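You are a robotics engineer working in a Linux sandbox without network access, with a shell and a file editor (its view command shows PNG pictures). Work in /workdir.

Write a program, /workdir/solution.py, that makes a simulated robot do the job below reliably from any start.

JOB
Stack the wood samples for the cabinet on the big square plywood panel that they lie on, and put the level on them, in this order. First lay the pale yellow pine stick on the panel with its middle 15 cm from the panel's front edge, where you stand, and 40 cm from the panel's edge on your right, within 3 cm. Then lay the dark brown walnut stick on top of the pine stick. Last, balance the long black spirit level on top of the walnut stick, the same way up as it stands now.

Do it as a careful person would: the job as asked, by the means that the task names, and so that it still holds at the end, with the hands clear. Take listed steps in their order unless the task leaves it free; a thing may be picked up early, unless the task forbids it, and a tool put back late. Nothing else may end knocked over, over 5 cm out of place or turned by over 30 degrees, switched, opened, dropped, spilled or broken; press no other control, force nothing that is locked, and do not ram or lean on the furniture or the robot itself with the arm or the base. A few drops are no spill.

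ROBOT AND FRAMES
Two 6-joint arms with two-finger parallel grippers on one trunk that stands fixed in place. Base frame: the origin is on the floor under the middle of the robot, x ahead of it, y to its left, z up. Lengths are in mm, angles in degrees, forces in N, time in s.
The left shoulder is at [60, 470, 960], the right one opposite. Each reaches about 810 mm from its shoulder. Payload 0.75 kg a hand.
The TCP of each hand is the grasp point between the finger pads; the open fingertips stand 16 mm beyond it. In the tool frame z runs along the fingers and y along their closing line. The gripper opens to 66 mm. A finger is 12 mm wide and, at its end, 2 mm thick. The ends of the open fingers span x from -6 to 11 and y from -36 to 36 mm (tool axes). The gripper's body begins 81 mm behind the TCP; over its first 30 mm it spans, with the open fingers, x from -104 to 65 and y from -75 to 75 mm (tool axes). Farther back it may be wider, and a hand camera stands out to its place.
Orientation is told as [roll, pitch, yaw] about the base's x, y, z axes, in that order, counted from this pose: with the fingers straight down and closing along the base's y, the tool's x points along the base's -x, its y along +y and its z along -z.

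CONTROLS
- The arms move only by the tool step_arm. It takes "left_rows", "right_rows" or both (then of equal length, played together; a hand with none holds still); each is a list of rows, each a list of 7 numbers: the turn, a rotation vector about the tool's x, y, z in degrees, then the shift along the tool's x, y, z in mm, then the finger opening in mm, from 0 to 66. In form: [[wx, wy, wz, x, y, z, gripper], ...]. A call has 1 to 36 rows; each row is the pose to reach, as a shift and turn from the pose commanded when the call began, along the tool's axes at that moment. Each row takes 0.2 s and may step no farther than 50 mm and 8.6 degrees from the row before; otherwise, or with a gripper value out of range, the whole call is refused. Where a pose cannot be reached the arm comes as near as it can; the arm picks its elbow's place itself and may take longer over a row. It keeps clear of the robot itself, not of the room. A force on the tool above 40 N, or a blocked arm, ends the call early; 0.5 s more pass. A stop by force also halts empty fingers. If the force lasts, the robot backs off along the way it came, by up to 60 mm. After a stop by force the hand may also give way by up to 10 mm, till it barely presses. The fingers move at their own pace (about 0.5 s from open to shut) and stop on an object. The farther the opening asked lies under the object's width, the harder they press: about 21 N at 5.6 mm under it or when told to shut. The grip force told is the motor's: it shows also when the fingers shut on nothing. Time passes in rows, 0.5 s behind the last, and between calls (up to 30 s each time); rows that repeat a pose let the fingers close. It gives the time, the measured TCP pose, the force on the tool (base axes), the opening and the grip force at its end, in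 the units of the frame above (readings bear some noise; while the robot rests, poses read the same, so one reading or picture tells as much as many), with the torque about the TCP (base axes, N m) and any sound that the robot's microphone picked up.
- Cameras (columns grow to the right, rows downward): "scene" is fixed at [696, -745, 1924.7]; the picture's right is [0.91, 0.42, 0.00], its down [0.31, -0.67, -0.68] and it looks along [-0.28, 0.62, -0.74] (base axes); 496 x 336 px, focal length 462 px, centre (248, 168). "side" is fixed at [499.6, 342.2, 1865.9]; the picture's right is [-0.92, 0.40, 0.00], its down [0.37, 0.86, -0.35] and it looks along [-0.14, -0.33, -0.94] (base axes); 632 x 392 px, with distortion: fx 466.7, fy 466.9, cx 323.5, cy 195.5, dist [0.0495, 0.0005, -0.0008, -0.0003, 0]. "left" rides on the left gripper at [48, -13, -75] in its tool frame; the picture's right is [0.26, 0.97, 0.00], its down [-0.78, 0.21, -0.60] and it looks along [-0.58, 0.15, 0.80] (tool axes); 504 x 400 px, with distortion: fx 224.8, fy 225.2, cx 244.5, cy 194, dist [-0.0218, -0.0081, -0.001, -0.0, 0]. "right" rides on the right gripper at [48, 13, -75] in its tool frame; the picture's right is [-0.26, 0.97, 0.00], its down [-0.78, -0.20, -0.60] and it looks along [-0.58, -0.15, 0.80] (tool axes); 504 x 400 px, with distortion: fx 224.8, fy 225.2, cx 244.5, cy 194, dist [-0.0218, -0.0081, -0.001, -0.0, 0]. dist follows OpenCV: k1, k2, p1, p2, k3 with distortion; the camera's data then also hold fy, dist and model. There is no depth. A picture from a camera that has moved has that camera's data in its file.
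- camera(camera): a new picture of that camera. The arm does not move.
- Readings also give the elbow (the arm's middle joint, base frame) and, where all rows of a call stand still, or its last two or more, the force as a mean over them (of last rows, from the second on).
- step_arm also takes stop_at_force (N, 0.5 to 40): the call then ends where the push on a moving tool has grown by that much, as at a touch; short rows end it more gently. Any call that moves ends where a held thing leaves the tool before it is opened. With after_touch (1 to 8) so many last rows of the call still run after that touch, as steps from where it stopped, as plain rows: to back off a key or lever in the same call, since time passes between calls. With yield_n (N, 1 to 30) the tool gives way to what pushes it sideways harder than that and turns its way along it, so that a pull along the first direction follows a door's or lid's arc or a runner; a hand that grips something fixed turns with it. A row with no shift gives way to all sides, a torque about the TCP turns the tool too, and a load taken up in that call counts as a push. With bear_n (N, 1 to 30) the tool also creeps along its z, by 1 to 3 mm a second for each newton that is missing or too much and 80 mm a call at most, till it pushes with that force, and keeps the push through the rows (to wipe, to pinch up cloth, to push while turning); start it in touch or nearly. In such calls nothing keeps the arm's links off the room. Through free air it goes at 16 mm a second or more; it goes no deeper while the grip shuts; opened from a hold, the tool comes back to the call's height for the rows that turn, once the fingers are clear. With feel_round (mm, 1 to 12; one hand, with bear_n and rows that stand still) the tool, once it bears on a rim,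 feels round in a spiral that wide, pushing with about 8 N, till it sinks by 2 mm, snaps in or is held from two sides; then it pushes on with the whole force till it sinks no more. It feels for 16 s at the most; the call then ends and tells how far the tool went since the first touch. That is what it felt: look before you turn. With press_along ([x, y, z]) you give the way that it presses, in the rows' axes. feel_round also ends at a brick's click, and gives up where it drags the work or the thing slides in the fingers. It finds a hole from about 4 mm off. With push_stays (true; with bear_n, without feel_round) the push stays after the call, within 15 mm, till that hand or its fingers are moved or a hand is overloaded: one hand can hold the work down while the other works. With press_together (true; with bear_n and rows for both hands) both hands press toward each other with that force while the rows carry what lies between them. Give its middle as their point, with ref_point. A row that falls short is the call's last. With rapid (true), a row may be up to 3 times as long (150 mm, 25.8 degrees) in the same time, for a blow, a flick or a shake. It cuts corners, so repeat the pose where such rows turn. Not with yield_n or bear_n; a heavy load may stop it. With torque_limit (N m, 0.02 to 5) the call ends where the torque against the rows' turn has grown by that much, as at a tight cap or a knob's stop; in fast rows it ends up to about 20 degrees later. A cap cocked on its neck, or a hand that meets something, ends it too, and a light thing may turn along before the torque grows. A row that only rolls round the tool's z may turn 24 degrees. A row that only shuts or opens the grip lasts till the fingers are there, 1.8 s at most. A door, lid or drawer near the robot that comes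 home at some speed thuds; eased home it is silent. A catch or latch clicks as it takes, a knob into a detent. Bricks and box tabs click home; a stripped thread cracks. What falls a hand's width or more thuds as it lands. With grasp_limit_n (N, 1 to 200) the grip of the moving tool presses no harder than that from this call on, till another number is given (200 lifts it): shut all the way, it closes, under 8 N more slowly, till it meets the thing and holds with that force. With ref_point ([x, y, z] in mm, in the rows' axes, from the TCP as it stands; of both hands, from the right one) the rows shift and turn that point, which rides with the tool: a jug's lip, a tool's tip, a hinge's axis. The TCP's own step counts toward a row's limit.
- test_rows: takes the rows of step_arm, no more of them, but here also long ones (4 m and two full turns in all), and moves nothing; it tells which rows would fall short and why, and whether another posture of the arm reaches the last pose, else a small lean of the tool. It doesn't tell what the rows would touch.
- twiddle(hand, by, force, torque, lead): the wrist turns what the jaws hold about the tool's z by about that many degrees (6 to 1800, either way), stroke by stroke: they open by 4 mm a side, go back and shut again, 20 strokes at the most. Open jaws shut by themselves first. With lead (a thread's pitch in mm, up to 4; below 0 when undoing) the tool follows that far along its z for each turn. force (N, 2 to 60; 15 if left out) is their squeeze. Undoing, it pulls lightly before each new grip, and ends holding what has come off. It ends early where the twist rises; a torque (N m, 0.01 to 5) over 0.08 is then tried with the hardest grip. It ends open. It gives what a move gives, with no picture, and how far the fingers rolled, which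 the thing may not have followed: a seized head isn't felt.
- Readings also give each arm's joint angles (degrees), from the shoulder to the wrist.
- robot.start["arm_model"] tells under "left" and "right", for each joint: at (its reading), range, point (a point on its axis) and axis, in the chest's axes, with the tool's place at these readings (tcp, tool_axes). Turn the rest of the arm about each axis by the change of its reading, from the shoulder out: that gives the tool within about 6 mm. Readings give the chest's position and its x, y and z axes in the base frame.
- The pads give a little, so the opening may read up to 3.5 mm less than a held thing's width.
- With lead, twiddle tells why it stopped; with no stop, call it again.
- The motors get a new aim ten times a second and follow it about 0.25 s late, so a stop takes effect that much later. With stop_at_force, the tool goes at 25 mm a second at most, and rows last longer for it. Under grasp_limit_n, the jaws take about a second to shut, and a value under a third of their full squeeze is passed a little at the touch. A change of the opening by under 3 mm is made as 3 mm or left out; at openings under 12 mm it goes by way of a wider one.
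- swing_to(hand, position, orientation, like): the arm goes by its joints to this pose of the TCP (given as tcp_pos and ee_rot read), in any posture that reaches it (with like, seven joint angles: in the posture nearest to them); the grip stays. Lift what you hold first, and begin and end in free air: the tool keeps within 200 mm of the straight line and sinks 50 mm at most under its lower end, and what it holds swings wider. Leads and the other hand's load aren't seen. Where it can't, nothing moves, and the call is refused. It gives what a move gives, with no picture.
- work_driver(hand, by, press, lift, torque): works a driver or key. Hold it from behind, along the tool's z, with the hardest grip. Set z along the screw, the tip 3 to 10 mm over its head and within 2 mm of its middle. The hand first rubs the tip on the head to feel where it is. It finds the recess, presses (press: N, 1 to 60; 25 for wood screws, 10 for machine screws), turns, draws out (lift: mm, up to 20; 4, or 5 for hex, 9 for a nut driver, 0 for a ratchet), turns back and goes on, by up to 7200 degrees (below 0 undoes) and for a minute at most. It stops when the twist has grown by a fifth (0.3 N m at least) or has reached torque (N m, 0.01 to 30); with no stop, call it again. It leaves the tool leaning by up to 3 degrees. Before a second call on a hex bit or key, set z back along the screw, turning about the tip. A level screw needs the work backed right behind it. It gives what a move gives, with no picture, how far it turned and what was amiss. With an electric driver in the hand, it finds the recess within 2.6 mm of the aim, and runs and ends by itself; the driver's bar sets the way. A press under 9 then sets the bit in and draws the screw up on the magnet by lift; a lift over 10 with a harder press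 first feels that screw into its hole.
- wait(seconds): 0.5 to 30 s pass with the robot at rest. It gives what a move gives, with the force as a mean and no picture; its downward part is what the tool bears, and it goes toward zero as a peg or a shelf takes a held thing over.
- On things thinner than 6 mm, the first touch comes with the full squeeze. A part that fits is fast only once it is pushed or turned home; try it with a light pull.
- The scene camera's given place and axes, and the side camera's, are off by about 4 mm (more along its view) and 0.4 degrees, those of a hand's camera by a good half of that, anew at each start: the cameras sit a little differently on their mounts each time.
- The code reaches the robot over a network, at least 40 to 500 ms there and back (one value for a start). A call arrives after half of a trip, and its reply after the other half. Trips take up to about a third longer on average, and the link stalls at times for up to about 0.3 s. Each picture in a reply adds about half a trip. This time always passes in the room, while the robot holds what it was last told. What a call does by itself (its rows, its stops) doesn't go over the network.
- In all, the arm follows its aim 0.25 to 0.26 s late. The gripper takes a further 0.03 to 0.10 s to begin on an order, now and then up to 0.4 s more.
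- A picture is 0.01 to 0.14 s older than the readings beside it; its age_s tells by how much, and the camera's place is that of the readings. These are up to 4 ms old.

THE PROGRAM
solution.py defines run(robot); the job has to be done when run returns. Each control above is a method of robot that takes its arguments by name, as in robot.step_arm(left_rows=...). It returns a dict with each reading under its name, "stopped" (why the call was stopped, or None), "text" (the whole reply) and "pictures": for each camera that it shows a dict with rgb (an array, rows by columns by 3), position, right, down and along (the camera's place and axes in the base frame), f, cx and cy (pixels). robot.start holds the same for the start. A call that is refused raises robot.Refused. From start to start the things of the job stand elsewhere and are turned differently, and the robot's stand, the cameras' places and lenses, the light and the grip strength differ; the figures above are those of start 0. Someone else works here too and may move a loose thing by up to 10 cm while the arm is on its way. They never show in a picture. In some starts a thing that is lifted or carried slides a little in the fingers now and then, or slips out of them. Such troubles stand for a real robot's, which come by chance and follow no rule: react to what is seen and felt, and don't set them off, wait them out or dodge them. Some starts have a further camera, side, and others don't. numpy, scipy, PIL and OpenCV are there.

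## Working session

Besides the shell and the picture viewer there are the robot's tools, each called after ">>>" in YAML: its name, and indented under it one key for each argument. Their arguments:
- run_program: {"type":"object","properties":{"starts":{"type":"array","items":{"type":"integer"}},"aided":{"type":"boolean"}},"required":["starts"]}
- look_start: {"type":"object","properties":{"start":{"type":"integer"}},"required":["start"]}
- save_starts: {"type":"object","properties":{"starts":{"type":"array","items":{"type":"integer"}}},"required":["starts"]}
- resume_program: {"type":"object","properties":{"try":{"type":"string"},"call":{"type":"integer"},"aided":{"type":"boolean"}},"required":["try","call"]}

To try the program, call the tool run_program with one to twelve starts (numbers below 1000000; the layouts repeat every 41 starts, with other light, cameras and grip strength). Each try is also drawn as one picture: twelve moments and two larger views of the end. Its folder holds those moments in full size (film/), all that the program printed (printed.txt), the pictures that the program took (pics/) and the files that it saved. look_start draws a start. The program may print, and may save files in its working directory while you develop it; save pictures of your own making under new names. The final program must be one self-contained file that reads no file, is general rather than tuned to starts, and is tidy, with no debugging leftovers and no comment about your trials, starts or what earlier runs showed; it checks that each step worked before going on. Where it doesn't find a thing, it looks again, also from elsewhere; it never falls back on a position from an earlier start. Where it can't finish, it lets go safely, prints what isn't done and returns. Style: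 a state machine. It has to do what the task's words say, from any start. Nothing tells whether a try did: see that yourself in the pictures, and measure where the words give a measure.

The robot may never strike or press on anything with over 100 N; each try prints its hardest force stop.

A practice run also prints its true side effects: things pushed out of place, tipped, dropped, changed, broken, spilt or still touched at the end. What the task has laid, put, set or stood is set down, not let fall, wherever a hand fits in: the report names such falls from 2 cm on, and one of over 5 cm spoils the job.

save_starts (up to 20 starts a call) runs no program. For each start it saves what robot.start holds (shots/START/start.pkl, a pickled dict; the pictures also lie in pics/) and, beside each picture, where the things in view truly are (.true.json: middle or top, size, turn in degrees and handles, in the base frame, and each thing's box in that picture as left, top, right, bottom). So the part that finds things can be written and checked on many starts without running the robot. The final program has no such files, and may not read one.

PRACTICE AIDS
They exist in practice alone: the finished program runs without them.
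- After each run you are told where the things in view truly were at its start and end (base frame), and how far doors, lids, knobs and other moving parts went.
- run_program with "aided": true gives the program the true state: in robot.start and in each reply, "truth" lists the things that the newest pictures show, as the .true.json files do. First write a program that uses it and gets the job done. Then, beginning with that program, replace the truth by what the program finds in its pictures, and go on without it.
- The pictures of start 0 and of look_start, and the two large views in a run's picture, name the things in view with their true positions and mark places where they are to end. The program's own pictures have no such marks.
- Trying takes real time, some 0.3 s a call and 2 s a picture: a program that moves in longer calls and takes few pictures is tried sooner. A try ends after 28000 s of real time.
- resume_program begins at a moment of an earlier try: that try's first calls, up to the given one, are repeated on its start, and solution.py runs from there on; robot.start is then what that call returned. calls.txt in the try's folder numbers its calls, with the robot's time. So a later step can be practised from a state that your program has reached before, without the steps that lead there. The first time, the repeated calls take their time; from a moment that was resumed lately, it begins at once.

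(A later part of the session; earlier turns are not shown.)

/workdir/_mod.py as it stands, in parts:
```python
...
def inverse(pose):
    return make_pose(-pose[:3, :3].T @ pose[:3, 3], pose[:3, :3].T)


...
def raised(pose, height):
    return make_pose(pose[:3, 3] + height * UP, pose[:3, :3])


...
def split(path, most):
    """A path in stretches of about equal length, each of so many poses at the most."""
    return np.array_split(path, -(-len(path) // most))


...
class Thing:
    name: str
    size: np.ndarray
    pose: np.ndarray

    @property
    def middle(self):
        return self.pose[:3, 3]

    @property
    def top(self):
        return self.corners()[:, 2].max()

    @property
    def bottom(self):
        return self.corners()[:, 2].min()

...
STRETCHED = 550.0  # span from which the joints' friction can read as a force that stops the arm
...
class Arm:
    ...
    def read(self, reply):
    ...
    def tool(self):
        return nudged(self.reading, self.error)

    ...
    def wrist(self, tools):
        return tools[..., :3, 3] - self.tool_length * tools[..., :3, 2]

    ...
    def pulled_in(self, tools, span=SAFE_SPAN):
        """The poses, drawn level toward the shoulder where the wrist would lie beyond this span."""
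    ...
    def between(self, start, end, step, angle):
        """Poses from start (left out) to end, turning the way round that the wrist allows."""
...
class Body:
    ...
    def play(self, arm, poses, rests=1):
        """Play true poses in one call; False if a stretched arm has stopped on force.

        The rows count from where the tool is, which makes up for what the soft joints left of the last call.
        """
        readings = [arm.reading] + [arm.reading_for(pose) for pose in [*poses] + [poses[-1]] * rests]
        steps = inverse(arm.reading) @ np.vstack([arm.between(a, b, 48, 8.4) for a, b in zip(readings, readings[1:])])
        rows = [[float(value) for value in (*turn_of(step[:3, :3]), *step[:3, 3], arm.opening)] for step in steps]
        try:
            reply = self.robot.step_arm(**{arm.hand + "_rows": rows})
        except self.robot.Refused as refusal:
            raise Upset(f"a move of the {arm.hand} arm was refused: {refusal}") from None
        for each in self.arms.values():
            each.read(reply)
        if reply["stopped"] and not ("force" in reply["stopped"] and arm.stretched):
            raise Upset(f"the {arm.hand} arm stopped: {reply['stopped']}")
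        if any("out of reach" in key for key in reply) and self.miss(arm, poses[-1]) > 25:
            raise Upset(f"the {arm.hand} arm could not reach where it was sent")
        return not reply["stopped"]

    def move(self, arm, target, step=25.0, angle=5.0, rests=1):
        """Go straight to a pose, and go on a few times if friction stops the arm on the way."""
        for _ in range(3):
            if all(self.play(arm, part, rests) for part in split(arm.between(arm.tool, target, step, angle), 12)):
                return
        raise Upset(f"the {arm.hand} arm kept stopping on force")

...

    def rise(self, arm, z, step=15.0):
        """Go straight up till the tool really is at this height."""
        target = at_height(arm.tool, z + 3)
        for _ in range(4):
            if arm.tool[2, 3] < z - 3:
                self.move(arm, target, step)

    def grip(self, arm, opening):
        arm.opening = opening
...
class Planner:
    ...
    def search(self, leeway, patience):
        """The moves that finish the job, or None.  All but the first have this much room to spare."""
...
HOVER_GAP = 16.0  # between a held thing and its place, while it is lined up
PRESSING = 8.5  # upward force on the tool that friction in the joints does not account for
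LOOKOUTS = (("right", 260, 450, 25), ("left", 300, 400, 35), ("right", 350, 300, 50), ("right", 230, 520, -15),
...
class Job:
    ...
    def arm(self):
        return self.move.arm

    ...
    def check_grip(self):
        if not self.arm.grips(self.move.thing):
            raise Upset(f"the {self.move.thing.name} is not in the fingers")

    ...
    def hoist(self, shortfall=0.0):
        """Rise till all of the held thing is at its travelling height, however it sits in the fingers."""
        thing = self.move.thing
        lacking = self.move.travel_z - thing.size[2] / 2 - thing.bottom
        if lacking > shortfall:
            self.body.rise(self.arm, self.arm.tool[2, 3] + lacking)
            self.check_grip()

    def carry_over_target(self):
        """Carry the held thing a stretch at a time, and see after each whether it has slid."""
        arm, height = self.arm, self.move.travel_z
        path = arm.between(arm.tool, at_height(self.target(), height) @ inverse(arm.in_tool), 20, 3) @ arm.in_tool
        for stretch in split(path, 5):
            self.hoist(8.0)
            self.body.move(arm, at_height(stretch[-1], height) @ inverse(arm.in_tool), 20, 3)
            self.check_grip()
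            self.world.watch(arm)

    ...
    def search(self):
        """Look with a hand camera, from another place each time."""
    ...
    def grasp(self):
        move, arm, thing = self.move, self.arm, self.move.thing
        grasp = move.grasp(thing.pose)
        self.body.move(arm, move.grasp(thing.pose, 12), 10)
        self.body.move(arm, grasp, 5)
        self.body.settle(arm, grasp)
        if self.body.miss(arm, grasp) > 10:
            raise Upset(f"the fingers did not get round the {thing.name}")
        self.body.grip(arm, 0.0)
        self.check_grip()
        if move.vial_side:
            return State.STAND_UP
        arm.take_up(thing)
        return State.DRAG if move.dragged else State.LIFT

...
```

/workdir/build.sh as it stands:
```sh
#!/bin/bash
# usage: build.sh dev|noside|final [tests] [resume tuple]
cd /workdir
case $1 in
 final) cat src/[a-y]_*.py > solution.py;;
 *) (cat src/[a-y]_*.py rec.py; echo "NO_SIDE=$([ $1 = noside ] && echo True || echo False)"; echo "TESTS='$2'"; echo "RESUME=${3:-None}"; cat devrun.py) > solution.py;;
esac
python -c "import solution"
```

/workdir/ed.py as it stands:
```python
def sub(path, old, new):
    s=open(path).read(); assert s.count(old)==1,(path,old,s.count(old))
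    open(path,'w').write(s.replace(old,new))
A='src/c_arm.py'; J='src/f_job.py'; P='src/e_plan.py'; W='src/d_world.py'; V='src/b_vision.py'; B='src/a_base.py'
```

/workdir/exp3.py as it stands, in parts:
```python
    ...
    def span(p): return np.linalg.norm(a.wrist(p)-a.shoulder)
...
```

```bash
cd /workdir && grep -n "passed its limit" runs/026_start111/trace.txt | cut -c1-140; grep -n "passed its limit" runs/026_start10[35]/trace.txt | cut -c1-170
```

```text
180:   #153 t236 r n10 g0 [325.9, 77.2, 1034.0] [1.9, -30.2, 91.2] F [-9.5, -15.2, -6.6] w 23.8 21.3 stopped in row 10 (right hand): the for
181:   #154 t238 r n5 g0 [326.3, 76.0, 1042.8] [1.5, -29.9, 91.5] F [-17.2, -27.6, -16.1] w 23.8 21.1 stopped in row 5 (right hand): the for
182:   #155 t240 r n5 g0 [327.7, 77.6, 1044.4] [1.5, -30.0, 91.0] F [-17.3, -28.3, -16.6] w 23.8 20.9 stopped in row 5 (right hand): the for
229:   #194 t303 r n4 g0 [322.6, 73.2, 1052.7] [2.2, -30.1, 91.5] F [-9.3, -16.6, -10.6] w 23.8 20.7 stopped in row 4 (right hand): the forc
230:   #195 t305 r n4 g0 [323.2, 74.4, 1051.1] [2.2, -30.3, 91.3] F [-4.9, -8.0, -4.0] w 23.8 20.9 stopped in row 4 (right hand): the force 
231:   #196 t307 r n4 g0 [323.7, 74.6, 1050.8] [2.3, -30.0, 91.3] F [-1.6, -1.1, -1.0] w 23.8 21.0 stopped in row 4 (right hand): the force 
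274:   #231 t364 r n10 g0 [325.0, 81.0, 1031.0] [3.0, -29.8, 91.4] F [-17.6, -28.2, -14.7] w 23.7 21.1 stopped in row 10 (right hand): the f
275:   #232 t365 r n5 g0 [323.0, 76.6, 1042.9] [2.6, -30.4, 91.3] F [-16.8, -28.9, -17.4] w 23.8 20.9 stopped in row 5 (right hand): the for
276:   #233 t367 r n5 g0 [322.5, 75.2, 1049.5] [2.6, -30.3, 91.5] F [-16.5, -27.4, -17.0] w 23.8 21.1 stopped in row 5 (right hand): the for
323:   #272 t431 r n10 g0 [324.3, 80.1, 1033.5] [2.8, -29.7, 92.0] F [-16.5, -27.1, -16.5] w 23.8 20.9 stopped in row 10 (right hand): the f
324:   #273 t433 r n5 g0 [323.8, 78.5, 1040.0] [2.4, -30.0, 92.3] F [-15.4, -23.2, -13.1] w 23.8 21.0 stopped in row 5 (right hand): the for
325:   #274 t434 r n5 g0 [323.1, 76.5, 1047.3] [2.3, -30.3, 92.0] F [-12.8, -21.0, -11.9] w 23.8 20.8 stopped in row 5 (right hand): the for
405:   #341 t551 r n4 g0 [311.7, 78.1, 1073.9] [0.0, -33.0, 94.9] F [4.9, 6.9, 5.4] w 23.8 20.8 stopped in row 4 (right hand): the force on 
runs/026_start103/trace.txt:166:   #139 t186 r n10 g0 [500.1, -83.9, 1043.4] [3.4, -32.4, 88.8] F [-29.8, -18.1, -17.1] w 23.8 33.1 stopped in row 10 (right hand): the fo
runs/026_start103/trace.txt:167:   #140 t188 r n5 g0 [498.3, -85.2, 1048.1] [3.3, -32.4, 88.9] F [-29.9, -18.0, -16.3] w 23.8 33.1 stopped in row 5 (right hand): the forc
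runs/026_start105/trace.txt:76:   #57 t94 r n4 g0 [499.0, -134.9, 954.2] [14.7, -1.8, -42.0] F [-0.5, -0.4, -0.4] w 56.8 0.1 stopped in row 1 (right hand): the force on t
runs/026_start105/trace.txt:77:UPSET the right arm stopped: stopped in row 1 (right hand): the force on the tool passed its limit at 40 N (the readings are from after the
```

```bash
cd /workdir && sed -n '158,200p' runs/026_start111/trace.txt | cut -c1-200; sed -n '368,374p;398,412p' runs/026_start111/trace.txt | cut -c1-200; echo;  sed -n '58,80p' runs/026_start105/trace.txt | cut -c1-250
```

```text
   #134 t207 r n9 g62 [221.7, -603.8, 1152.1] [0.5, -0.6, 2.7] F [-5.7, 5.5, -11.2] w 62.4 0.0   
 SURVEY[15] 1.0s corner True goal [448.0 -25.5] l(328,133,955|-89.9) w(450,-22,993|90.1) p(448,-26,955|-90.8)  TRUTH p(455,-30,955|269.0 t0.0) w(456,-27,993|-90.0 t0.0) l(336,129,955|-90.0 t0.0)
PLAN 
 PLAN 1.0s
    level R lift s-36 p34 r0 o54/54 (327,133,90)->(449,-21,90) z118 c1.9
APPROACH 
   #137 t212 r n10 g54 [276.5, -259.6, 1112.1] [0.2, -15.9, 47.5] F [-7.4, -8.1, -8.2] w 54.4 0.1   
   #138 t215 r n10 g54 [325.5, 74.3, 1085.1] [0.0, -33.5, 92.7] F [-15.8, -24.4, -12.6] w 54.4 0.0   
   #139 t217 r n4 g54 [333.5, 96.8, 1042.8] [-0.1, -34.3, 92.6] F [4.3, 5.3, 7.2] w 54.4 0.0   
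 LOOK[16] 1.1s [] err [-7.2  6.3  2.7  0.4  0.2 -2.3] sd [1.2 1.0 2.3 0.5 0.8 0.2] l(328,134,955|90.1) w(450,-22,993|90.1) p(448,-26,955|-90.8)  TRUTH p(455,-30,955|269.0 t0.0) w(456,-27,993|-90.0 t0.
   #143 t221 r n4 g54 [334.0, 92.7, 978.3] [1.4, -31.7, 92.1] F [16.9, 27.8, 5.2] w 54.4 0.0   
   #144 t222 r n4 g54 [334.4, 92.0, 1001.5] [0.3, -33.2, 92.2] F [-1.8, -1.4, -9.1] w 54.4 0.1   
   #145 t224 r n2 g54 [335.0, 91.4, 1007.3] [-0.1, -33.4, 92.6] F [-2.2, -1.7, -10.0] w 54.4 0.2   
 LOOK[17] 0.3s [] err [-6.9  6.2  2.3  0.5  0.4 -2.3] sd [1.5 1.4 1.7 0.4 0.8 0.2] l(328,134,955|89.9) w(450,-23,993|90.0) p(448,-26,955|-90.8)  TRUTH p(455,-30,955|269.0 t0.0) w(456,-27,993|-90.0 t0.
GRASP 
   #147 t226 r n5 g54 [337.5, 92.1, 977.0] [-0.8, -34.2, 92.5] F [13.0, 22.2, 2.9] w 54.4 0.1   
   #148 t228 r n5 g54 [336.7, 90.7, 963.3] [-0.9, -34.0, 92.3] F [13.1, 18.2, 3.3] w 54.4 0.2   
   #149 t229 r n2 g54 [333.8, 91.4, 963.0] [-0.8, -33.8, 92.6] F [-7.9, -12.9, -6.4] w 54.4 0.0   
   #150 t230 r n2 g54 [334.0, 92.2, 966.2] [-0.9, -34.0, 92.8] F [-12.7, -21.1, -4.3] w 54.4 0.1   
   #151 t231 r n2 g54 [335.1, 93.6, 964.9] [-1.0, -34.0, 92.8] F [0.5, -0.8, 4.6] w 54.4 0.1   
   #152 t233 r n4 g0 [335.8, 93.2, 963.9] [-0.7, -33.7, 92.4] F [3.1, 2.6, 6.6] w 23.8 20.8   
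LIFT [156.7 120.7 -76.5  -0.2  -0.0  -0.3]
   #153 t236 r n10 g0 [325.9, 77.2, 1034.0] [1.9, -30.2, 91.2] F [-9.5, -15.2, -6.6] w 23.8 21.3 stopped in row 10 (right hand): the force on the tool passed its limit at 40 N (the readings are from a
   #154 t238 r n5 g0 [326.3, 76.0, 1042.8] [1.5, -29.9, 91.5] F [-17.2, -27.6, -16.1] w 23.8 21.1 stopped in row 5 (right hand): the force on the tool passed its limit at 40 N (the readings are from a
   #155 t240 r n5 g0 [327.7, 77.6, 1044.4] [1.5, -30.0, 91.0] F [-17.3, -28.3, -16.6] w 23.8 20.9 stopped in row 5 (right hand): the force on the tool passed its limit at 40 N (the readings are from a
UPSET the right arm kept stopping on force
RECOVER [140.3 129.1   1.8   1.7   3.7  -0.5]
   #156 t242 r n7 g0 [335.2, 93.5, 991.7] [-0.6, -33.7, 92.6] F [3.6, 5.0, 3.8] w 23.8 21.2   
LINE_UP [ 1.0 -0.5 27.8 -0.1 -0.0 -0.1]
 LOOK[18] 0.9s [] err [-7.3  6.8 -3.4  1.2  0.6 -2.2] sd [1.5 1.7 1.6 0.4 0.8 0.3] l(327,135,974|91.1) w(450,-22,993|90.0) p(448,-26,955|-90.8)  TRUTH p(455,-30,955|269.0 t0.0) w(456,-27,993|-90.0 t0.
      off [ 2.1  0.4 18.6  0.2 -0.2  1.0] in hand [ 0.8  1.0  9.0 -0.2 -0.6 -1.0]
SET_DOWN [ 2.1  0.4 18.6  0.2 -0.2  1.0]
   #160 t245 r n3 g0 [334.1, 91.6, 980.0] [-0.1, -33.1, 92.4] F [7.7, 10.0, 1.5] w 23.8 21.0   
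   #161 t247 r n3 g0 [334.2, 91.7, 977.2] [-0.2, -33.2, 92.5] F [5.2, 9.4, 4.1] w 23.8 20.9   
   #162 t248 r n3 g0 [334.4, 91.5, 974.3] [-0.3, -33.3, 92.5] F [4.4, 9.9, 3.2] w 23.8 21.4   
   #163 t250 r n3 g0 [334.9, 92.3, 972.5] [-0.4, -33.5, 92.6] F [4.4, 7.7, 3.5] w 23.8 21.4   
   #164 t251 r n3 g0 [334.8, 92.5, 969.4] [-0.4, -33.7, 92.6] F [5.1, 7.8, 3.6] w 23.8 21.6   
   #165 t252 r n3 g0 [334.6, 92.3, 966.0] [-0.3, -33.7, 92.4] F [5.0, 9.5, 3.9] w 23.8 20.9   
   #166 t254 r n3 g0 [335.1, 92.7, 964.0] [-0.2, -34.1, 92.3] F [11.2, 16.5, 9.5] w 23.8 21.0   
   #167 t255 r n3 g0 [335.6, 94.0, 964.0] [-0.4, -34.6, 92.4] F [11.6, 16.8, 11.6] w 23.8 21.4   
RELEASE [ 2.9 -0.7 -8.7  0.4 -1.2  0.9]
   #168 t258 r n4 g54 [335.6, 93.9, 963.9] [-0.4, -34.6, 92.3] F [3.5, 4.1, 2.1] w 53.9 0.0   
   #169 t260 r n8 g54 [333.9, 92.3, 1004.6] [0.1, -33.6, 92.6] F [-2.4, -4.8, -2.4] w 53.9 0.1   
   #310 t493 r n2 g54 [331.3, 95.8, 964.6] [-0.5, -33.9, 93.6] F [3.9, 5.6, 6.7] w 53.9 0.0   
   #311 t494 r n2 g54 [331.5, 96.0, 959.6] [-0.2, -33.8, 93.3] F [3.4, 4.8, 5.8] w 53.9 0.1   
   #312 t496 r n4 g0 [332.0, 95.8, 958.0] [-0.1, -33.6, 93.1] F [-11.4, -19.6, -0.1] w 23.8 21.0   
LIFT [160.1 124.7 -76.4  -0.0  -0.0   0.5]
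   #313 t499 r n10 g0 [324.3, 85.1, 1049.5] [1.4, -31.9, 92.4] F [-1.0, -4.7, 0.7] w 0.0 15.7 stopped in row 9 (right hand): the held thing left the tool; the commanded pose is now the measured one  
UPSET the right arm stopped: stopped in row 9 (right hand): the held thing left the tool; the commanded pose is now the measured one
RECOVER [149.2 132.6  14.0   1.2   1.7   0.7]
   #335 t541 r n3 g54 [330.4, 108.8, 950.1] [0.1, -33.1, 94.3] F [9.0, 13.0, 4.4] w 53.7 0.1   
   #336 t542 r n2 g54 [329.8, 110.7, 952.0] [-0.1, -33.6, 94.3] F [10.9, 16.9, 3.1] w 53.7 0.2   
   #337 t543 r n2 g54 [328.9, 110.1, 953.0] [0.1, -33.4, 94.4] F [-6.4, -11.5, -6.9] w 53.7 0.2   
   #338 t544 r n2 g54 [328.8, 110.4, 954.3] [-0.2, -33.4, 94.9] F [-5.2, -7.2, -7.0] w 53.7 0.0   
   #339 t546 r n4 g0 [329.2, 109.7, 955.0] [-0.1, -33.3, 94.9] F [-7.3, -10.6, -3.5] w 23.8 20.9   
LIFT [154.4 128.0 -76.4   0.2  -0.0   2.3]
   #340 t549 r n10 g0 [311.8, 80.0, 1062.1] [0.8, -32.2, 94.6] F [19.0, 32.7, 9.0] w 23.8 21.1   
   #341 t551 r n4 g0 [311.7, 78.1, 1073.9] [0.0, -33.0, 94.9] F [4.9, 6.9, 5.4] w 23.8 20.8 stopped in row 4 (right hand): the force on the tool passed its limit at 40 N (the readings are from after t
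   #342 t552 r n4 g0 [312.1, 78.6, 1073.0] [-0.1, -32.9, 95.0] F [-7.4, -15.7, -11.2] w 23.8 20.9   
 LOOK[38] 1.0s [] err [-7.5  3.6  4.0  0.2  0.3 -2.3] sd [2.3 3.7 3.0 0.6 1.0 0.5] w(450,-22,993|90.2) p(448,-26,955|-90.8) l(302,101,1069|92.8)  TRUTH p(455,-30,955|269.0 t0.0) w(456,-27,993|-90.0 t0
      off [123.3 147.4  37.3   0.0   3.2   2.6] in hand [-0.9 -1.0  1.5  0.0 -2.2 -0.1]
CARRY [123.3 147.4  37.3   0.0   3.2   2.6]
   #346 t556 r n3 g0 [305.7, 68.7, 1071.8] [1.1, -31.4, 94.4] F [15.7, 27.2, 2.6] w 23.8 21.2   
   #347 t557 r n3 g0 [302.1, 63.0, 1088.8] [0.5, -32.0, 94.9] F [-0.6, 0.5, -15.0] w 23.8 20.7   
   #348 t559 r n6 g0 [384.3, 16.4, 1083.4] [0.1, -35.4, 93.3] F [22.0, 23.1, 7.1] w 23.8 20.6   

    walnut R lift s0 p24 r0 o62/62 (564,-331,-44)->(505,-131,40) z87 c1.4
    level R drag s-206 p0 r-41 o66/54 (699,-116,99)->(564,-281,60) z0 c2.7
    level R lift s0 p24 r0 o54/54 (564,-281,60)->(505,-131,40) z118 c1.4
APPROACH 
   #42 t77 r n8 g66 [350.4, -378.6, 1112.9] [6.9, 0.6, -21.6] F [-11.4, -4.3, -8.7] w 66.0 0.0   
   #43 t79 r n8 g66 [484.6, -148.2, 1080.2] [14.0, -0.5, -44.2] F [-20.6, -16.0, -13.7] w 66.0 0.0   
   #44 t80 r n3 g66 [486.4, -146.4, 1019.4] [12.4, 0.1, -43.7] F [22.7, 16.5, 7.9] w 66.0 0.1   
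 LOOK[4] 1.4s [] err [-0.3  1.3  4.3  1.4  0.4 -2.5] sd [0.8 0.6 0.8 0.2 0.2 0.1] l(700,-117,955|99.5) w(552,-183,947|-44.1) p(396,-34,955|-89.3)  TRUTH p(395,-34,955|-89.0 t0.0) w(550,-182,947|136.0 t0.0) l(699,-116,955|100.0 t0.0)
   #48 t84 r n4 g66 [494.3, -141.5, 1002.7] [15.1, -1.2, -41.8] F [8.9, 5.6, 6.4] w 66.0 0.0   
   #49 t85 r n3 g66 [493.3, -141.9, 989.3] [13.7, -1.7, -41.8] F [5.1, 2.5, 6.7] w 66.0 0.1   
 LOOK[5] 0.4s [] err [ 0.6  1.5  7.1  1.1  1.3 -2.5] sd [1.2 1.1 0.6 0.3 0.2 0.3] l(700,-117,955|99.6) w(553,-183,947|-44.2) p(394,-34,955|-89.6)  TRUTH p(395,-34,955|-89.0 t0.0) w(550,-182,947|136.0 t0.0) l(699,-116,955|100.0 t0.0)
   #51 t87 r n2 g66 [493.5, -141.2, 980.4] [13.8, -1.8, -41.6] F [7.0, 3.9, 7.3] w 66.0 0.0   
GRASP 
   #52 t88 r n3 g66 [497.9, -137.4, 965.8] [14.1, -1.8, -41.6] F [4.6, 2.5, 6.5] w 66.0 0.1   
   #53 t90 r n4 g66 [499.2, -134.3, 955.4] [14.5, -1.6, -41.6] F [6.1, 4.6, 15.5] w 66.0 0.1   
   #54 t91 r n2 g66 [499.4, -134.1, 955.4] [14.7, -1.6, -41.7] F [9.7, 8.2, 20.4] w 66.0 0.1   
   #55 t92 r n2 g66 [499.3, -134.3, 955.4] [14.8, -1.8, -41.7] F [2.1, 1.3, 16.0] w 65.7 0.1   
   #56 t93 r n2 g66 [498.9, -134.7, 955.3] [14.7, -1.8, -41.8] F [-10.0, -7.3, 11.4] w 64.8 0.0   
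   #57 t94 r n4 g0 [499.0, -134.9, 954.2] [14.7, -1.8, -42.0] F [-0.5, -0.4, -0.4] w 56.8 0.1 stopped in row 1 (right hand): the force on the tool passed its limit at 40 N (the readings are from after the stop); the commanded pose is now the measured
UPSET the right arm stopped: stopped in row 1 (right hand): the force on the tool passed its limit at 40 N (the readings are from after the stop); the commanded pose is now the measured one
RECOVER 
   #58 t96 r n4 g66 [498.8, -134.8, 955.7] [14.7, -1.8, -41.8] F [-8.4, -7.1, -2.9] w 65.9 0.1   
INSPECT 
```

```bash
cd /workdir && export OMP_NUM_THREADS=1; python - <<'E'
import glob,re,numpy as np
out=[]
for f in sorted(glob.glob('runs/02[056]*/trace.txt')+glob.glob('runs/017*/trace.txt')):
    L=open(f).read().split('\n'); mv=''
    for i,l in enumerate(L):
        if l.startswith(' PLAN'): mv=L[i+1]
        if l.startswith('GRASP'):
            j=i+1
            while L[j].startswith('   #') and ' g0 ' not in L[j]: j+=1
            if ' g0 ' in L[j]:
                F=lambda s: eval(re.search(r'F (\[.*?\])',s).group(1))[2]
                out.append((F(L[j-1]),F(L[j]),f[5:-10],mv[4:38]))
print(len(out),np.percentile([o[0] for o in out],[50,90,97]))
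for o in out:
    if o[0]>8.5 or o[1]>11: print(o)
E
```

```text
232 [ 3.35   7.2   11.121]
(12.1, 7.9, '017_start59', 'pine L lift s0 p24 r0 o66/66 (512,')
(6.4, 11.6, '017_start68', 'walnut R lift s0 p12 r0 o62/62 (33')
(11.1, 7.2, '017_start69', 'level L drag s-206 p18 r28 o54/54 ')
(13.1, 20.9, '017_start69', 'level R drag s-206 p18 r-28 o54/54')
(11.5, 5.1, '017_start69', 'level L drag s-206 p18 r41 o54/54 ')
(13.5, -1.7, '017_start69', 'level L drag s-206 p34 r41 o54/54 ')
(27.3, 21.3, '020_start84', 'level R RIGHT+1 s-36 p12 r-18 o66/')
(28.3, 21.1, '020_start84', 'level R RIGHT+1 s-36 p12 r-18 o66/')
(10.0, 5.1, '020_start84', 'level R RIGHT+1 s-36 p12 r-18 o66/')
(6.4, 11.5, '020_start86', 'pine L lift s0 p24 r0 o66/66 (362,')
(6.2, 12.0, '020_start87', 'walnut R lift s0 p24 r0 o62/62 (32')
(6.8, 11.7, '025_start93', 'walnut R lift s0 p24 r0 o62/62 (46')
(11.4, -0.4, '026_start105', 'walnut R drag s-72 p0 r14 o66/62 (')
(8.0, 11.8, '026_start105', 'walnut R drag s-51 p0 r14 o66/62 (')
(6.7, 12.4, '026_start108', 'walnut R lift s0 p0 r0 o62/62 (406')
(8.7, 10.7, '026_start139', 'level L drag s-206 p18 r0 o54/54 (')
```

```bash
cd /workdir && for r in 019 021 022 023 024; do for f in runs/$r*/trace.txt; do echo $f; grep -B3 "^STAND_UP" $f | cut -c1-120 | head -4; done; done
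```

```text
runs/019_start66/trace.txt
   #44 t272 r n2 g66 [493.7, -282.9, 963.1] [19.5, -15.1, 53.7] F [-8.1, -6.7, 7.1] w 65.9 0.0   
   #45 t273 r n2 g66 [493.6, -282.7, 963.0] [19.6, -15.1, 53.7] F [-5.8, -7.3, 15.8] w 65.9 0.0   
   #46 t274 r n4 g0 [492.7, -280.7, 961.6] [19.9, -14.9, 53.8] F [-6.9, -5.3, 14.0] w 49.8 31.7   
STAND_UP 
runs/021_start82/trace.txt
   #21 t228 l n2 g66 [540.7, 311.7, 965.9] [-21.1, -14.8, -72.8] F [-16.7, 5.0, 8.7] w 65.5 0.0   
   #22 t228 l n2 g66 [540.7, 311.7, 965.0] [-20.8, -14.9, -72.7] F [20.1, 1.1, 26.1] w 65.0 0.1   
   #23 t230 l n4 g0 [541.3, 311.4, 963.3] [-20.8, -15.1, -72.7] F [-14.5, 5.2, 12.0] w 50.2 29.8   
STAND_UP 
runs/022_start83/trace.txt
   #68 t322 r n3 g66 [417.1, -288.7, 974.6] [-16.3, -11.5, 49.6] F [1.6, 1.8, 7.1] w 65.7 0.1   
   #69 t324 r n5 g66 [417.8, -293.6, 961.1] [-16.1, -11.3, 49.4] F [-0.2, 1.7, 5.6] w 65.7 0.0   
   #70 t326 r n4 g0 [418.3, -294.9, 959.8] [-16.2, -11.3, 49.3] F [1.0, 1.1, 6.8] w 48.5 30.4   
STAND_UP 
runs/023_start84/trace.txt
   #49 t327 r n2 g66 [463.0, -344.0, 959.3] [-18.3, -13.1, 33.4] F [-10.5, 0.1, 15.9] w 65.4 0.0   
   #50 t328 r n2 g66 [463.4, -344.0, 959.5] [-18.3, -13.1, 33.3] F [-11.2, -0.9, 19.6] w 65.4 0.0   
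   #51 t330 r n4 g0 [462.9, -344.6, 957.3] [-18.3, -12.5, 33.2] F [-9.7, -1.3, 16.4] w 50.2 27.0   
STAND_UP 
runs/024_start86/trace.txt
   #93 t358 l n3 g66 [425.3, 656.0, 969.7] [-16.9, -12.0, 49.5] F [2.5, 2.0, 7.3] w 65.8 0.2   
   #94 t359 l n4 g66 [425.9, 655.0, 958.3] [-17.1, -11.8, 49.6] F [-0.1, 1.0, 9.2] w 65.6 0.0   
   #95 t360 l n4 g0 [426.8, 653.7, 958.2] [-17.3, -11.8, 49.6] F [0.9, -0.4, 6.8] w 49.5 33.5   
STAND_UP 
```

```bash
cd /workdir && export OMP_NUM_THREADS=1; python - <<'E'
from ed import *
sub(A,'''    @property
    def stretched(self):
        return np.linalg.norm(self.wrist(self.reading) - self.shoulder) > STRETCHED
''','''    def span(self, tool):
        return np.linalg.norm(self.wrist(tool) - self.shoulder)
''')
sub(A,'"force" in reply["stopped"] and arm.stretched','"force" in reply["stopped"] and arm.span(arm.reading) > STRETCHED')
sub(A,'''    def move(self, arm, target, step=25.0, angle=5.0, rests=1):
        """Go straight to a pose, and go on a few times if friction stops the arm on the way."""
        for _ in range(3):
            if all(self.play(arm, part, rests) for part in split(arm.between(arm.tool, target, step, angle), 12)):
                return
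''','''    def move(self, arm, target, step=25.0, angle=5.0, rests=1, give=0.0):
        """Go straight to a pose, and return it.

        If friction stops the arm on the way it goes on, a few times; with give, it is drawn in by so much each time.
        """
        for _ in range(4):
            if all(self.play(arm, part, rests) for part in split(arm.between(arm.tool, target, step, angle), 12)):
                return target
            if give:
                target = arm.pulled_in(target, arm.span(arm.tool) - give)
''')
sub(A,'''    def rise(self, arm, z, step=15.0):''','''    def rise(self, arm, z, step=15.0, give=0.0):''')
sub(A,'''                self.move(arm, target, step)

    def grip''','''                target = self.move(arm, target, step, give=give)

    def grip''')
sub(J,'self.body.rise(self.arm, self.arm.tool[2, 3] + lacking)','self.body.rise(self.arm, self.arm.tool[2, 3] + lacking, give=GIVE)')
sub(J,'inverse(arm.in_tool), 20, 3)\n            self.check_grip()','inverse(arm.in_tool), 20, 3, give=GIVE)\n            self.check_grip()')
sub(J,'PRESSING = 8.5','GIVE = 10.0  # by which a stretched arm that carries a thing is drawn in when friction stops it\nPRESSING = 8.5')
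sub(J,'''        self.body.grip(arm, 0.0)
''','''        if arm.lift_force > PRESSING and not move.vial_side:  # a fingertip touches the panel
            self.body.move(arm, raised(arm.tool, 4), 5)
        self.body.grip(arm, 0.0)
''')
E
cat res.py; grep -n "SURVEY\[15\]" -B3 runs/026_start111/trace.txt | cut -c1-100
```

```text
"""res.py dev|noside tests RUN:snap ... -> builds a resumable program and prints the call numbers"""
import sys,pickle,subprocess
L=[]
for spec in sys.argv[3:]:
    run,i=spec.split(':'); i=int(i)
    log=pickle.load(open(f'runs/{run}/log.pkl','rb')); n=pickle.load(open(f'runs/{run}/snaps.pkl','rb'))[i][1]
    L.append((run,i,log[n-1][2]['time_s'])); print(run,'call',n-1,'t',L[-1][2])
subprocess.run(['./build.sh',sys.argv[1],sys.argv[2],repr(L)])
156-   #132 t202 r n4 g62 [449.9, -30.6, 1079.1] [0.4, -33.0, 92.4] F [-21.6, -18.2, -12.7] w 62.4 0
157-   #133 t204 r n9 g62 [339.5, -312.3, 1113.0] [0.5, -16.6, 47.5] F [11.8, 6.6, 6.1] w 62.4 0.1  
158-   #134 t207 r n9 g62 [221.7, -603.8, 1152.1] [0.5, -0.6, 2.7] F [-5.7, 5.5, -11.2] w 62.4 0.0  
159: SURVEY[15] 1.0s corner True goal [448.0 -25.5] l(328,133,955|-89.9) w(450,-22,993|90.1) p(448,-
```

```bash
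cd /workdir && python res.py dev "" 026_start111:15
```

```text
026_start111 call 134 t 206.8
```

>>> resume_program:
  try: "026_start111"
  call: 134
  aided: true

```text
start 111: the program ran to its end; ended at 275 s after 49 calls; force stops 2, the hardest at 40 N; side effects: none; picture: runs/027_start111/film.png
truly, at the start (base frame, mm): pine offcut middle [510.0, 149.0, 955.0], turned -90.0 degrees; square plywood panel middle [1064.0, 339.0, 926.0], turned -89.0 degrees; walnut offcut middle [454.0, -248.0, 947.0], turned 177.0 degrees; spirit level middle [474.0, -46.0, 955.0], turned -2.0 degrees; tape measure middle [500.0, 330.0, 965.0], turned -90.0 degrees
truly, at the end (base frame, mm): pine offcut middle [455.0, -30.0, 955.0], turned 179.0 degrees; square plywood panel middle [1064.0, 339.0, 926.0], turned -89.0 degrees; walnut offcut middle [456.0, -27.0, 993.0], turned -90.0 degrees; spirit level middle [456.0, -26.0, 1031.0], turned -89.0 degrees; tape measure middle [500.0, 330.0, 965.0], turned -90.0 degrees
```

```bash
cd /workdir; sed -n '20,70p' runs/027_start111/trace.txt | cut -c1-150
```

```text
   #16 t231 r n2 g54 [335.2, 94.9, 963.3] [-0.6, -34.2, 92.7] F [-6.7, -12.6, -0.9] w 54.4 0.0   
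   #17 t233 r n2 g54 [335.7, 96.1, 956.2] [0.0, -33.7, 92.5] F [-14.7, -23.4, -4.6] w 54.4 0.0   
   #18 t234 r n4 g0 [336.0, 96.1, 956.2] [0.1, -33.7, 92.0] F [-11.0, -19.4, -0.5] w 23.8 21.0   
LIFT [156.0 121.0 -76.5   0.1  -0.0  -0.3]
   #19 t237 r n10 g0 [326.5, 80.1, 1034.1] [2.5, -30.1, 90.9] F [-16.4, -27.9, -15.4] w 23.8 20.8 stopped in row 10 (right hand): the force on the too
   #20 t239 r n5 g0 [323.7, 74.4, 1021.8] [3.1, -28.9, 90.5] F [-13.3, -21.0, -11.8] w 23.8 20.7 stopped in row 4 (right hand): the force on the tool 
   #21 t240 r n5 g0 [315.7, 62.3, 1054.2] [1.7, -31.5, 91.3] F [17.0, 29.9, 4.7] w 23.8 21.3   
   #22 t242 r n3 g0 [313.3, 56.5, 1079.6] [-0.1, -33.7, 92.1] F [15.0, 26.0, 4.5] w 23.8 21.0   
 LOOK[3] 0.7s [] err [-6.8  5.0  3.4  0.4 -0.1 -2.2] sd [2.4 1.9 2.4 0.6 0.7 0.5] l(305,98,1079|89.6) w(450,-22,993|90.0) p(448,-26,955|-90.8)  TRUTH 
      off [120.0 144.8  47.3  -0.3   0.1  -0.4] in hand [ 0.1 -1.5 -1.4  0.1 -0.0  0.2]
CARRY [120.0 144.8  47.3  -0.3   0.1  -0.4]
   #26 t246 r n6 g0 [388.5, -3.5, 1074.1] [0.4, -34.6, 91.7] F [16.6, 18.6, 1.0] w 23.8 21.2   
 WATCH 0.2s off [60.0 70.0 42.1  0.1 -0.8 -0.5] in hand [ 0.1 -1.5 -1.4  0.1 -0.0  0.2]  TRUTH p(455,-30,955|269.0 t0.0) w(456,-27,993|-90.0 t0.0) l(3
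   #28 t248 r n6 g0 [453.2, -69.1, 1094.5] [-0.8, -35.3, 92.9] F [-24.1, -16.5, -17.2] w 23.8 21.4   
 WATCH 0.2s off [-5.6  5.4 63.3 -0.9 -1.6 -0.0] in hand [ 0.1 -1.5 -1.4  0.1 -0.0  0.2]  TRUTH p(455,-30,955|269.0 t0.0) w(456,-27,993|-90.0 t0.0) l(4
LINE_UP [-5.6  5.4 63.3 -0.9 -1.6 -0.0]
 LOOK[4] 0.8s [] err [-5.9  2.4  2.4  0.0  0.1 -2.6] sd [1.6 2.7 3.6 0.8 0.5 0.5] l(446,-32,1093|89.9) w(449,-22,993|90.2) p(448,-26,955|-90.8)  TRUTH
      off [-9.8  3.0 61.2 -0.7 -1.2 -0.2] in hand [ 1.5 -0.6 -0.4  0.0 -0.0 -0.1]
   #33 t253 r n6 g0 [457.6, -58.7, 1055.3] [-0.5, -34.4, 93.0] F [5.5, 2.1, 4.1] w 23.8 20.8   
   #34 t254 r n2 g0 [456.2, -57.9, 1046.5] [-0.1, -34.0, 92.6] F [1.6, 0.9, 0.3] w 23.8 21.4   
 LOOK[5] 0.9s [] err [-7.0  2.2  2.0 -0.4 -0.2 -2.5] sd [0.8 2.3 1.1 0.4 0.3 0.3] l(448,-21,1043|90.2) w(449,-22,993|90.3) p(448,-26,955|-90.7)  TRUTH
      off [ 1.0  1.0 11.4 -0.2  0.5 -0.1] in hand [ 1.7 -0.4 -0.3 -0.0 -0.0 -0.1]
SET_DOWN [ 1.0  1.0 11.4 -0.2  0.5 -0.1]
   #38 t258 r n3 g0 [456.3, -58.2, 1041.3] [0.0, -33.8, 92.7] F [6.0, 4.7, 3.0] w 23.8 20.8   
   #39 t259 r n3 g0 [456.6, -58.5, 1037.0] [0.0, -33.8, 92.7] F [-9.1, -5.1, -6.4] w 23.8 20.8   
   #40 t261 r n3 g0 [456.9, -58.5, 1035.8] [0.2, -34.1, 92.7] F [8.8, 7.1, 5.0] w 23.8 20.9   
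   #41 t262 r n3 g0 [457.7, -58.1, 1034.9] [0.1, -34.5, 92.6] F [15.7, 9.6, 12.0] w 23.8 21.5   
RELEASE [ 0.6 -1.0 -0.1 -0.0 -0.1  0.0]
   #42 t264 r n4 g54 [457.6, -58.3, 1033.5] [0.2, -34.3, 92.6] F [8.1, 5.4, 6.9] w 53.9 0.0   
   #43 t266 r n8 g54 [455.1, -60.0, 1086.4] [-0.3, -34.5, 93.0] F [-22.6, -16.0, -14.3] w 53.9 0.1   
SURVEY 
   #44 t268 r n3 g54 [448.2, -65.0, 1099.5] [1.6, -33.5, 91.7] F [-6.6, -5.5, -11.1] w 53.9 0.1   
   #45 t269 r n3 g54 [444.1, -68.1, 1113.2] [-0.3, -34.3, 93.1] F [26.2, 17.4, 12.9] w 53.9 0.1   
   #46 t272 r n9 g54 [333.2, -336.7, 1136.5] [0.0, -19.2, 48.0] F [12.1, 5.5, 7.4] w 53.9 0.1   
   #47 t274 r n10 g54 [222.2, -602.7, 1149.5] [1.4, -0.6, 2.3] F [-4.8, 7.0, -12.5] w 53.9 0.0   
 SURVEY[6] 1.0s corner True goal [448.0 -25.4] l(449,-22,1031|90.6) w(449,-22,993|90.2) p(448,-26,955|-90.8)  TRUTH p(455,-30,955|269.0 t0.0) w(456,-2
PLAN 
END moves 1 upsets 0
```

View /workdir/runs/026_start139/film.png

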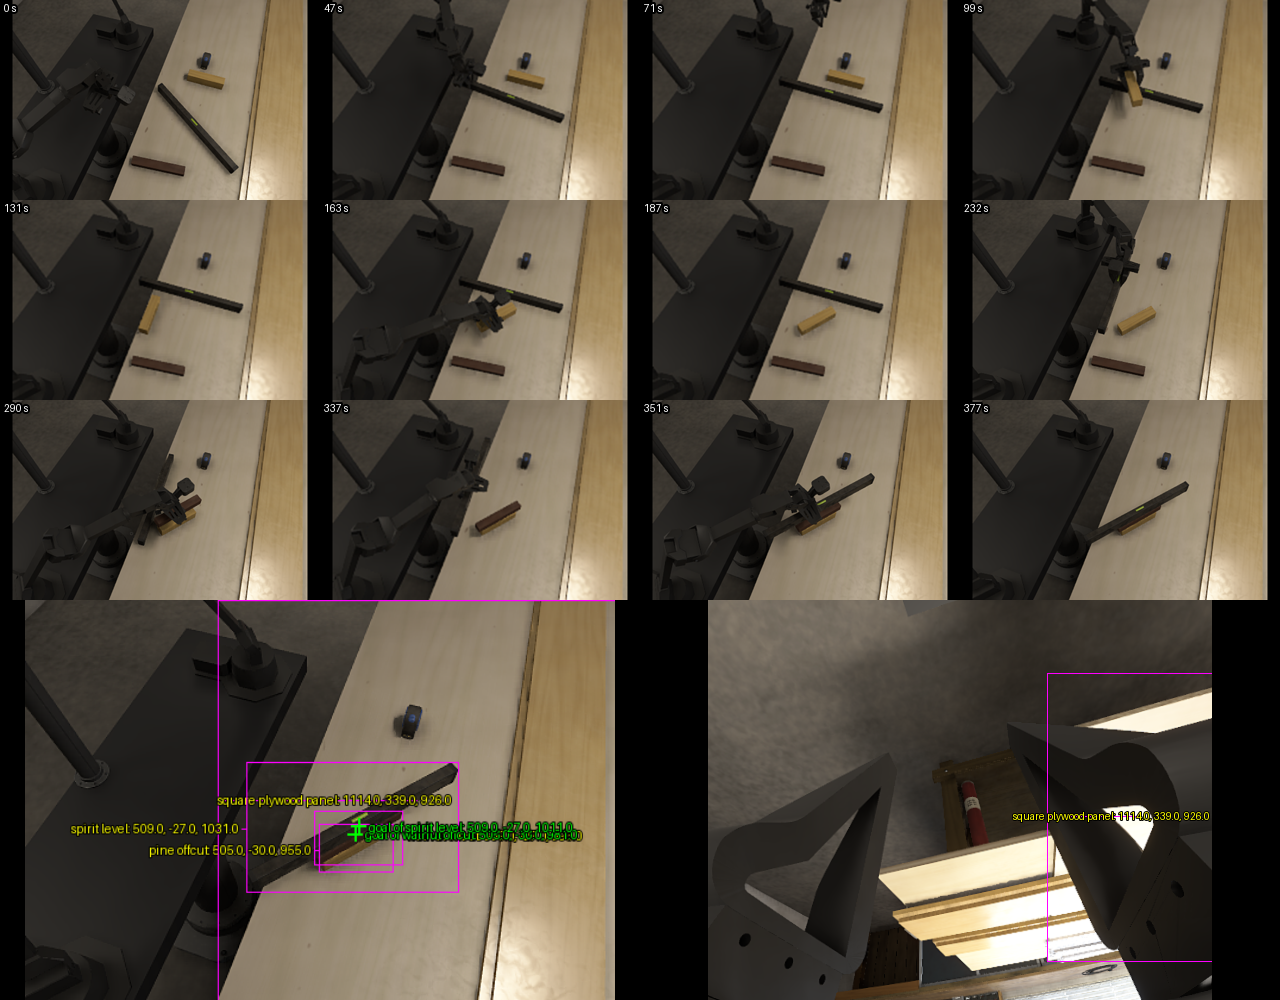

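```bash
cd /workdir && cat build.sh && wc -l src/*.py && ls runs | tail -5
```

```text
#!/bin/bash
# usage: build.sh dev|noside|final [tests] [resume tuple]
cd /workdir
case $1 in
 final) cat src/[a-y]_*.py > solution.py;;
 *) (cat src/[a-y]_*.py rec.py; echo "NO_SIDE=$([ $1 = noside ] && echo True || echo False)"; echo "TESTS='$2'"; echo "RESUME=${3:-None}"; cat devrun.py) > solution.py;;
esac
python -c "import solution"
  150 src/a_base.py
  461 src/b_vision.py
  223 src/c_arm.py
  268 src/d_world.py
  434 src/e_plan.py
  331 src/f_job.py
 1867 total
026_start109
026_start110
026_start111
026_start139
027_start111
```

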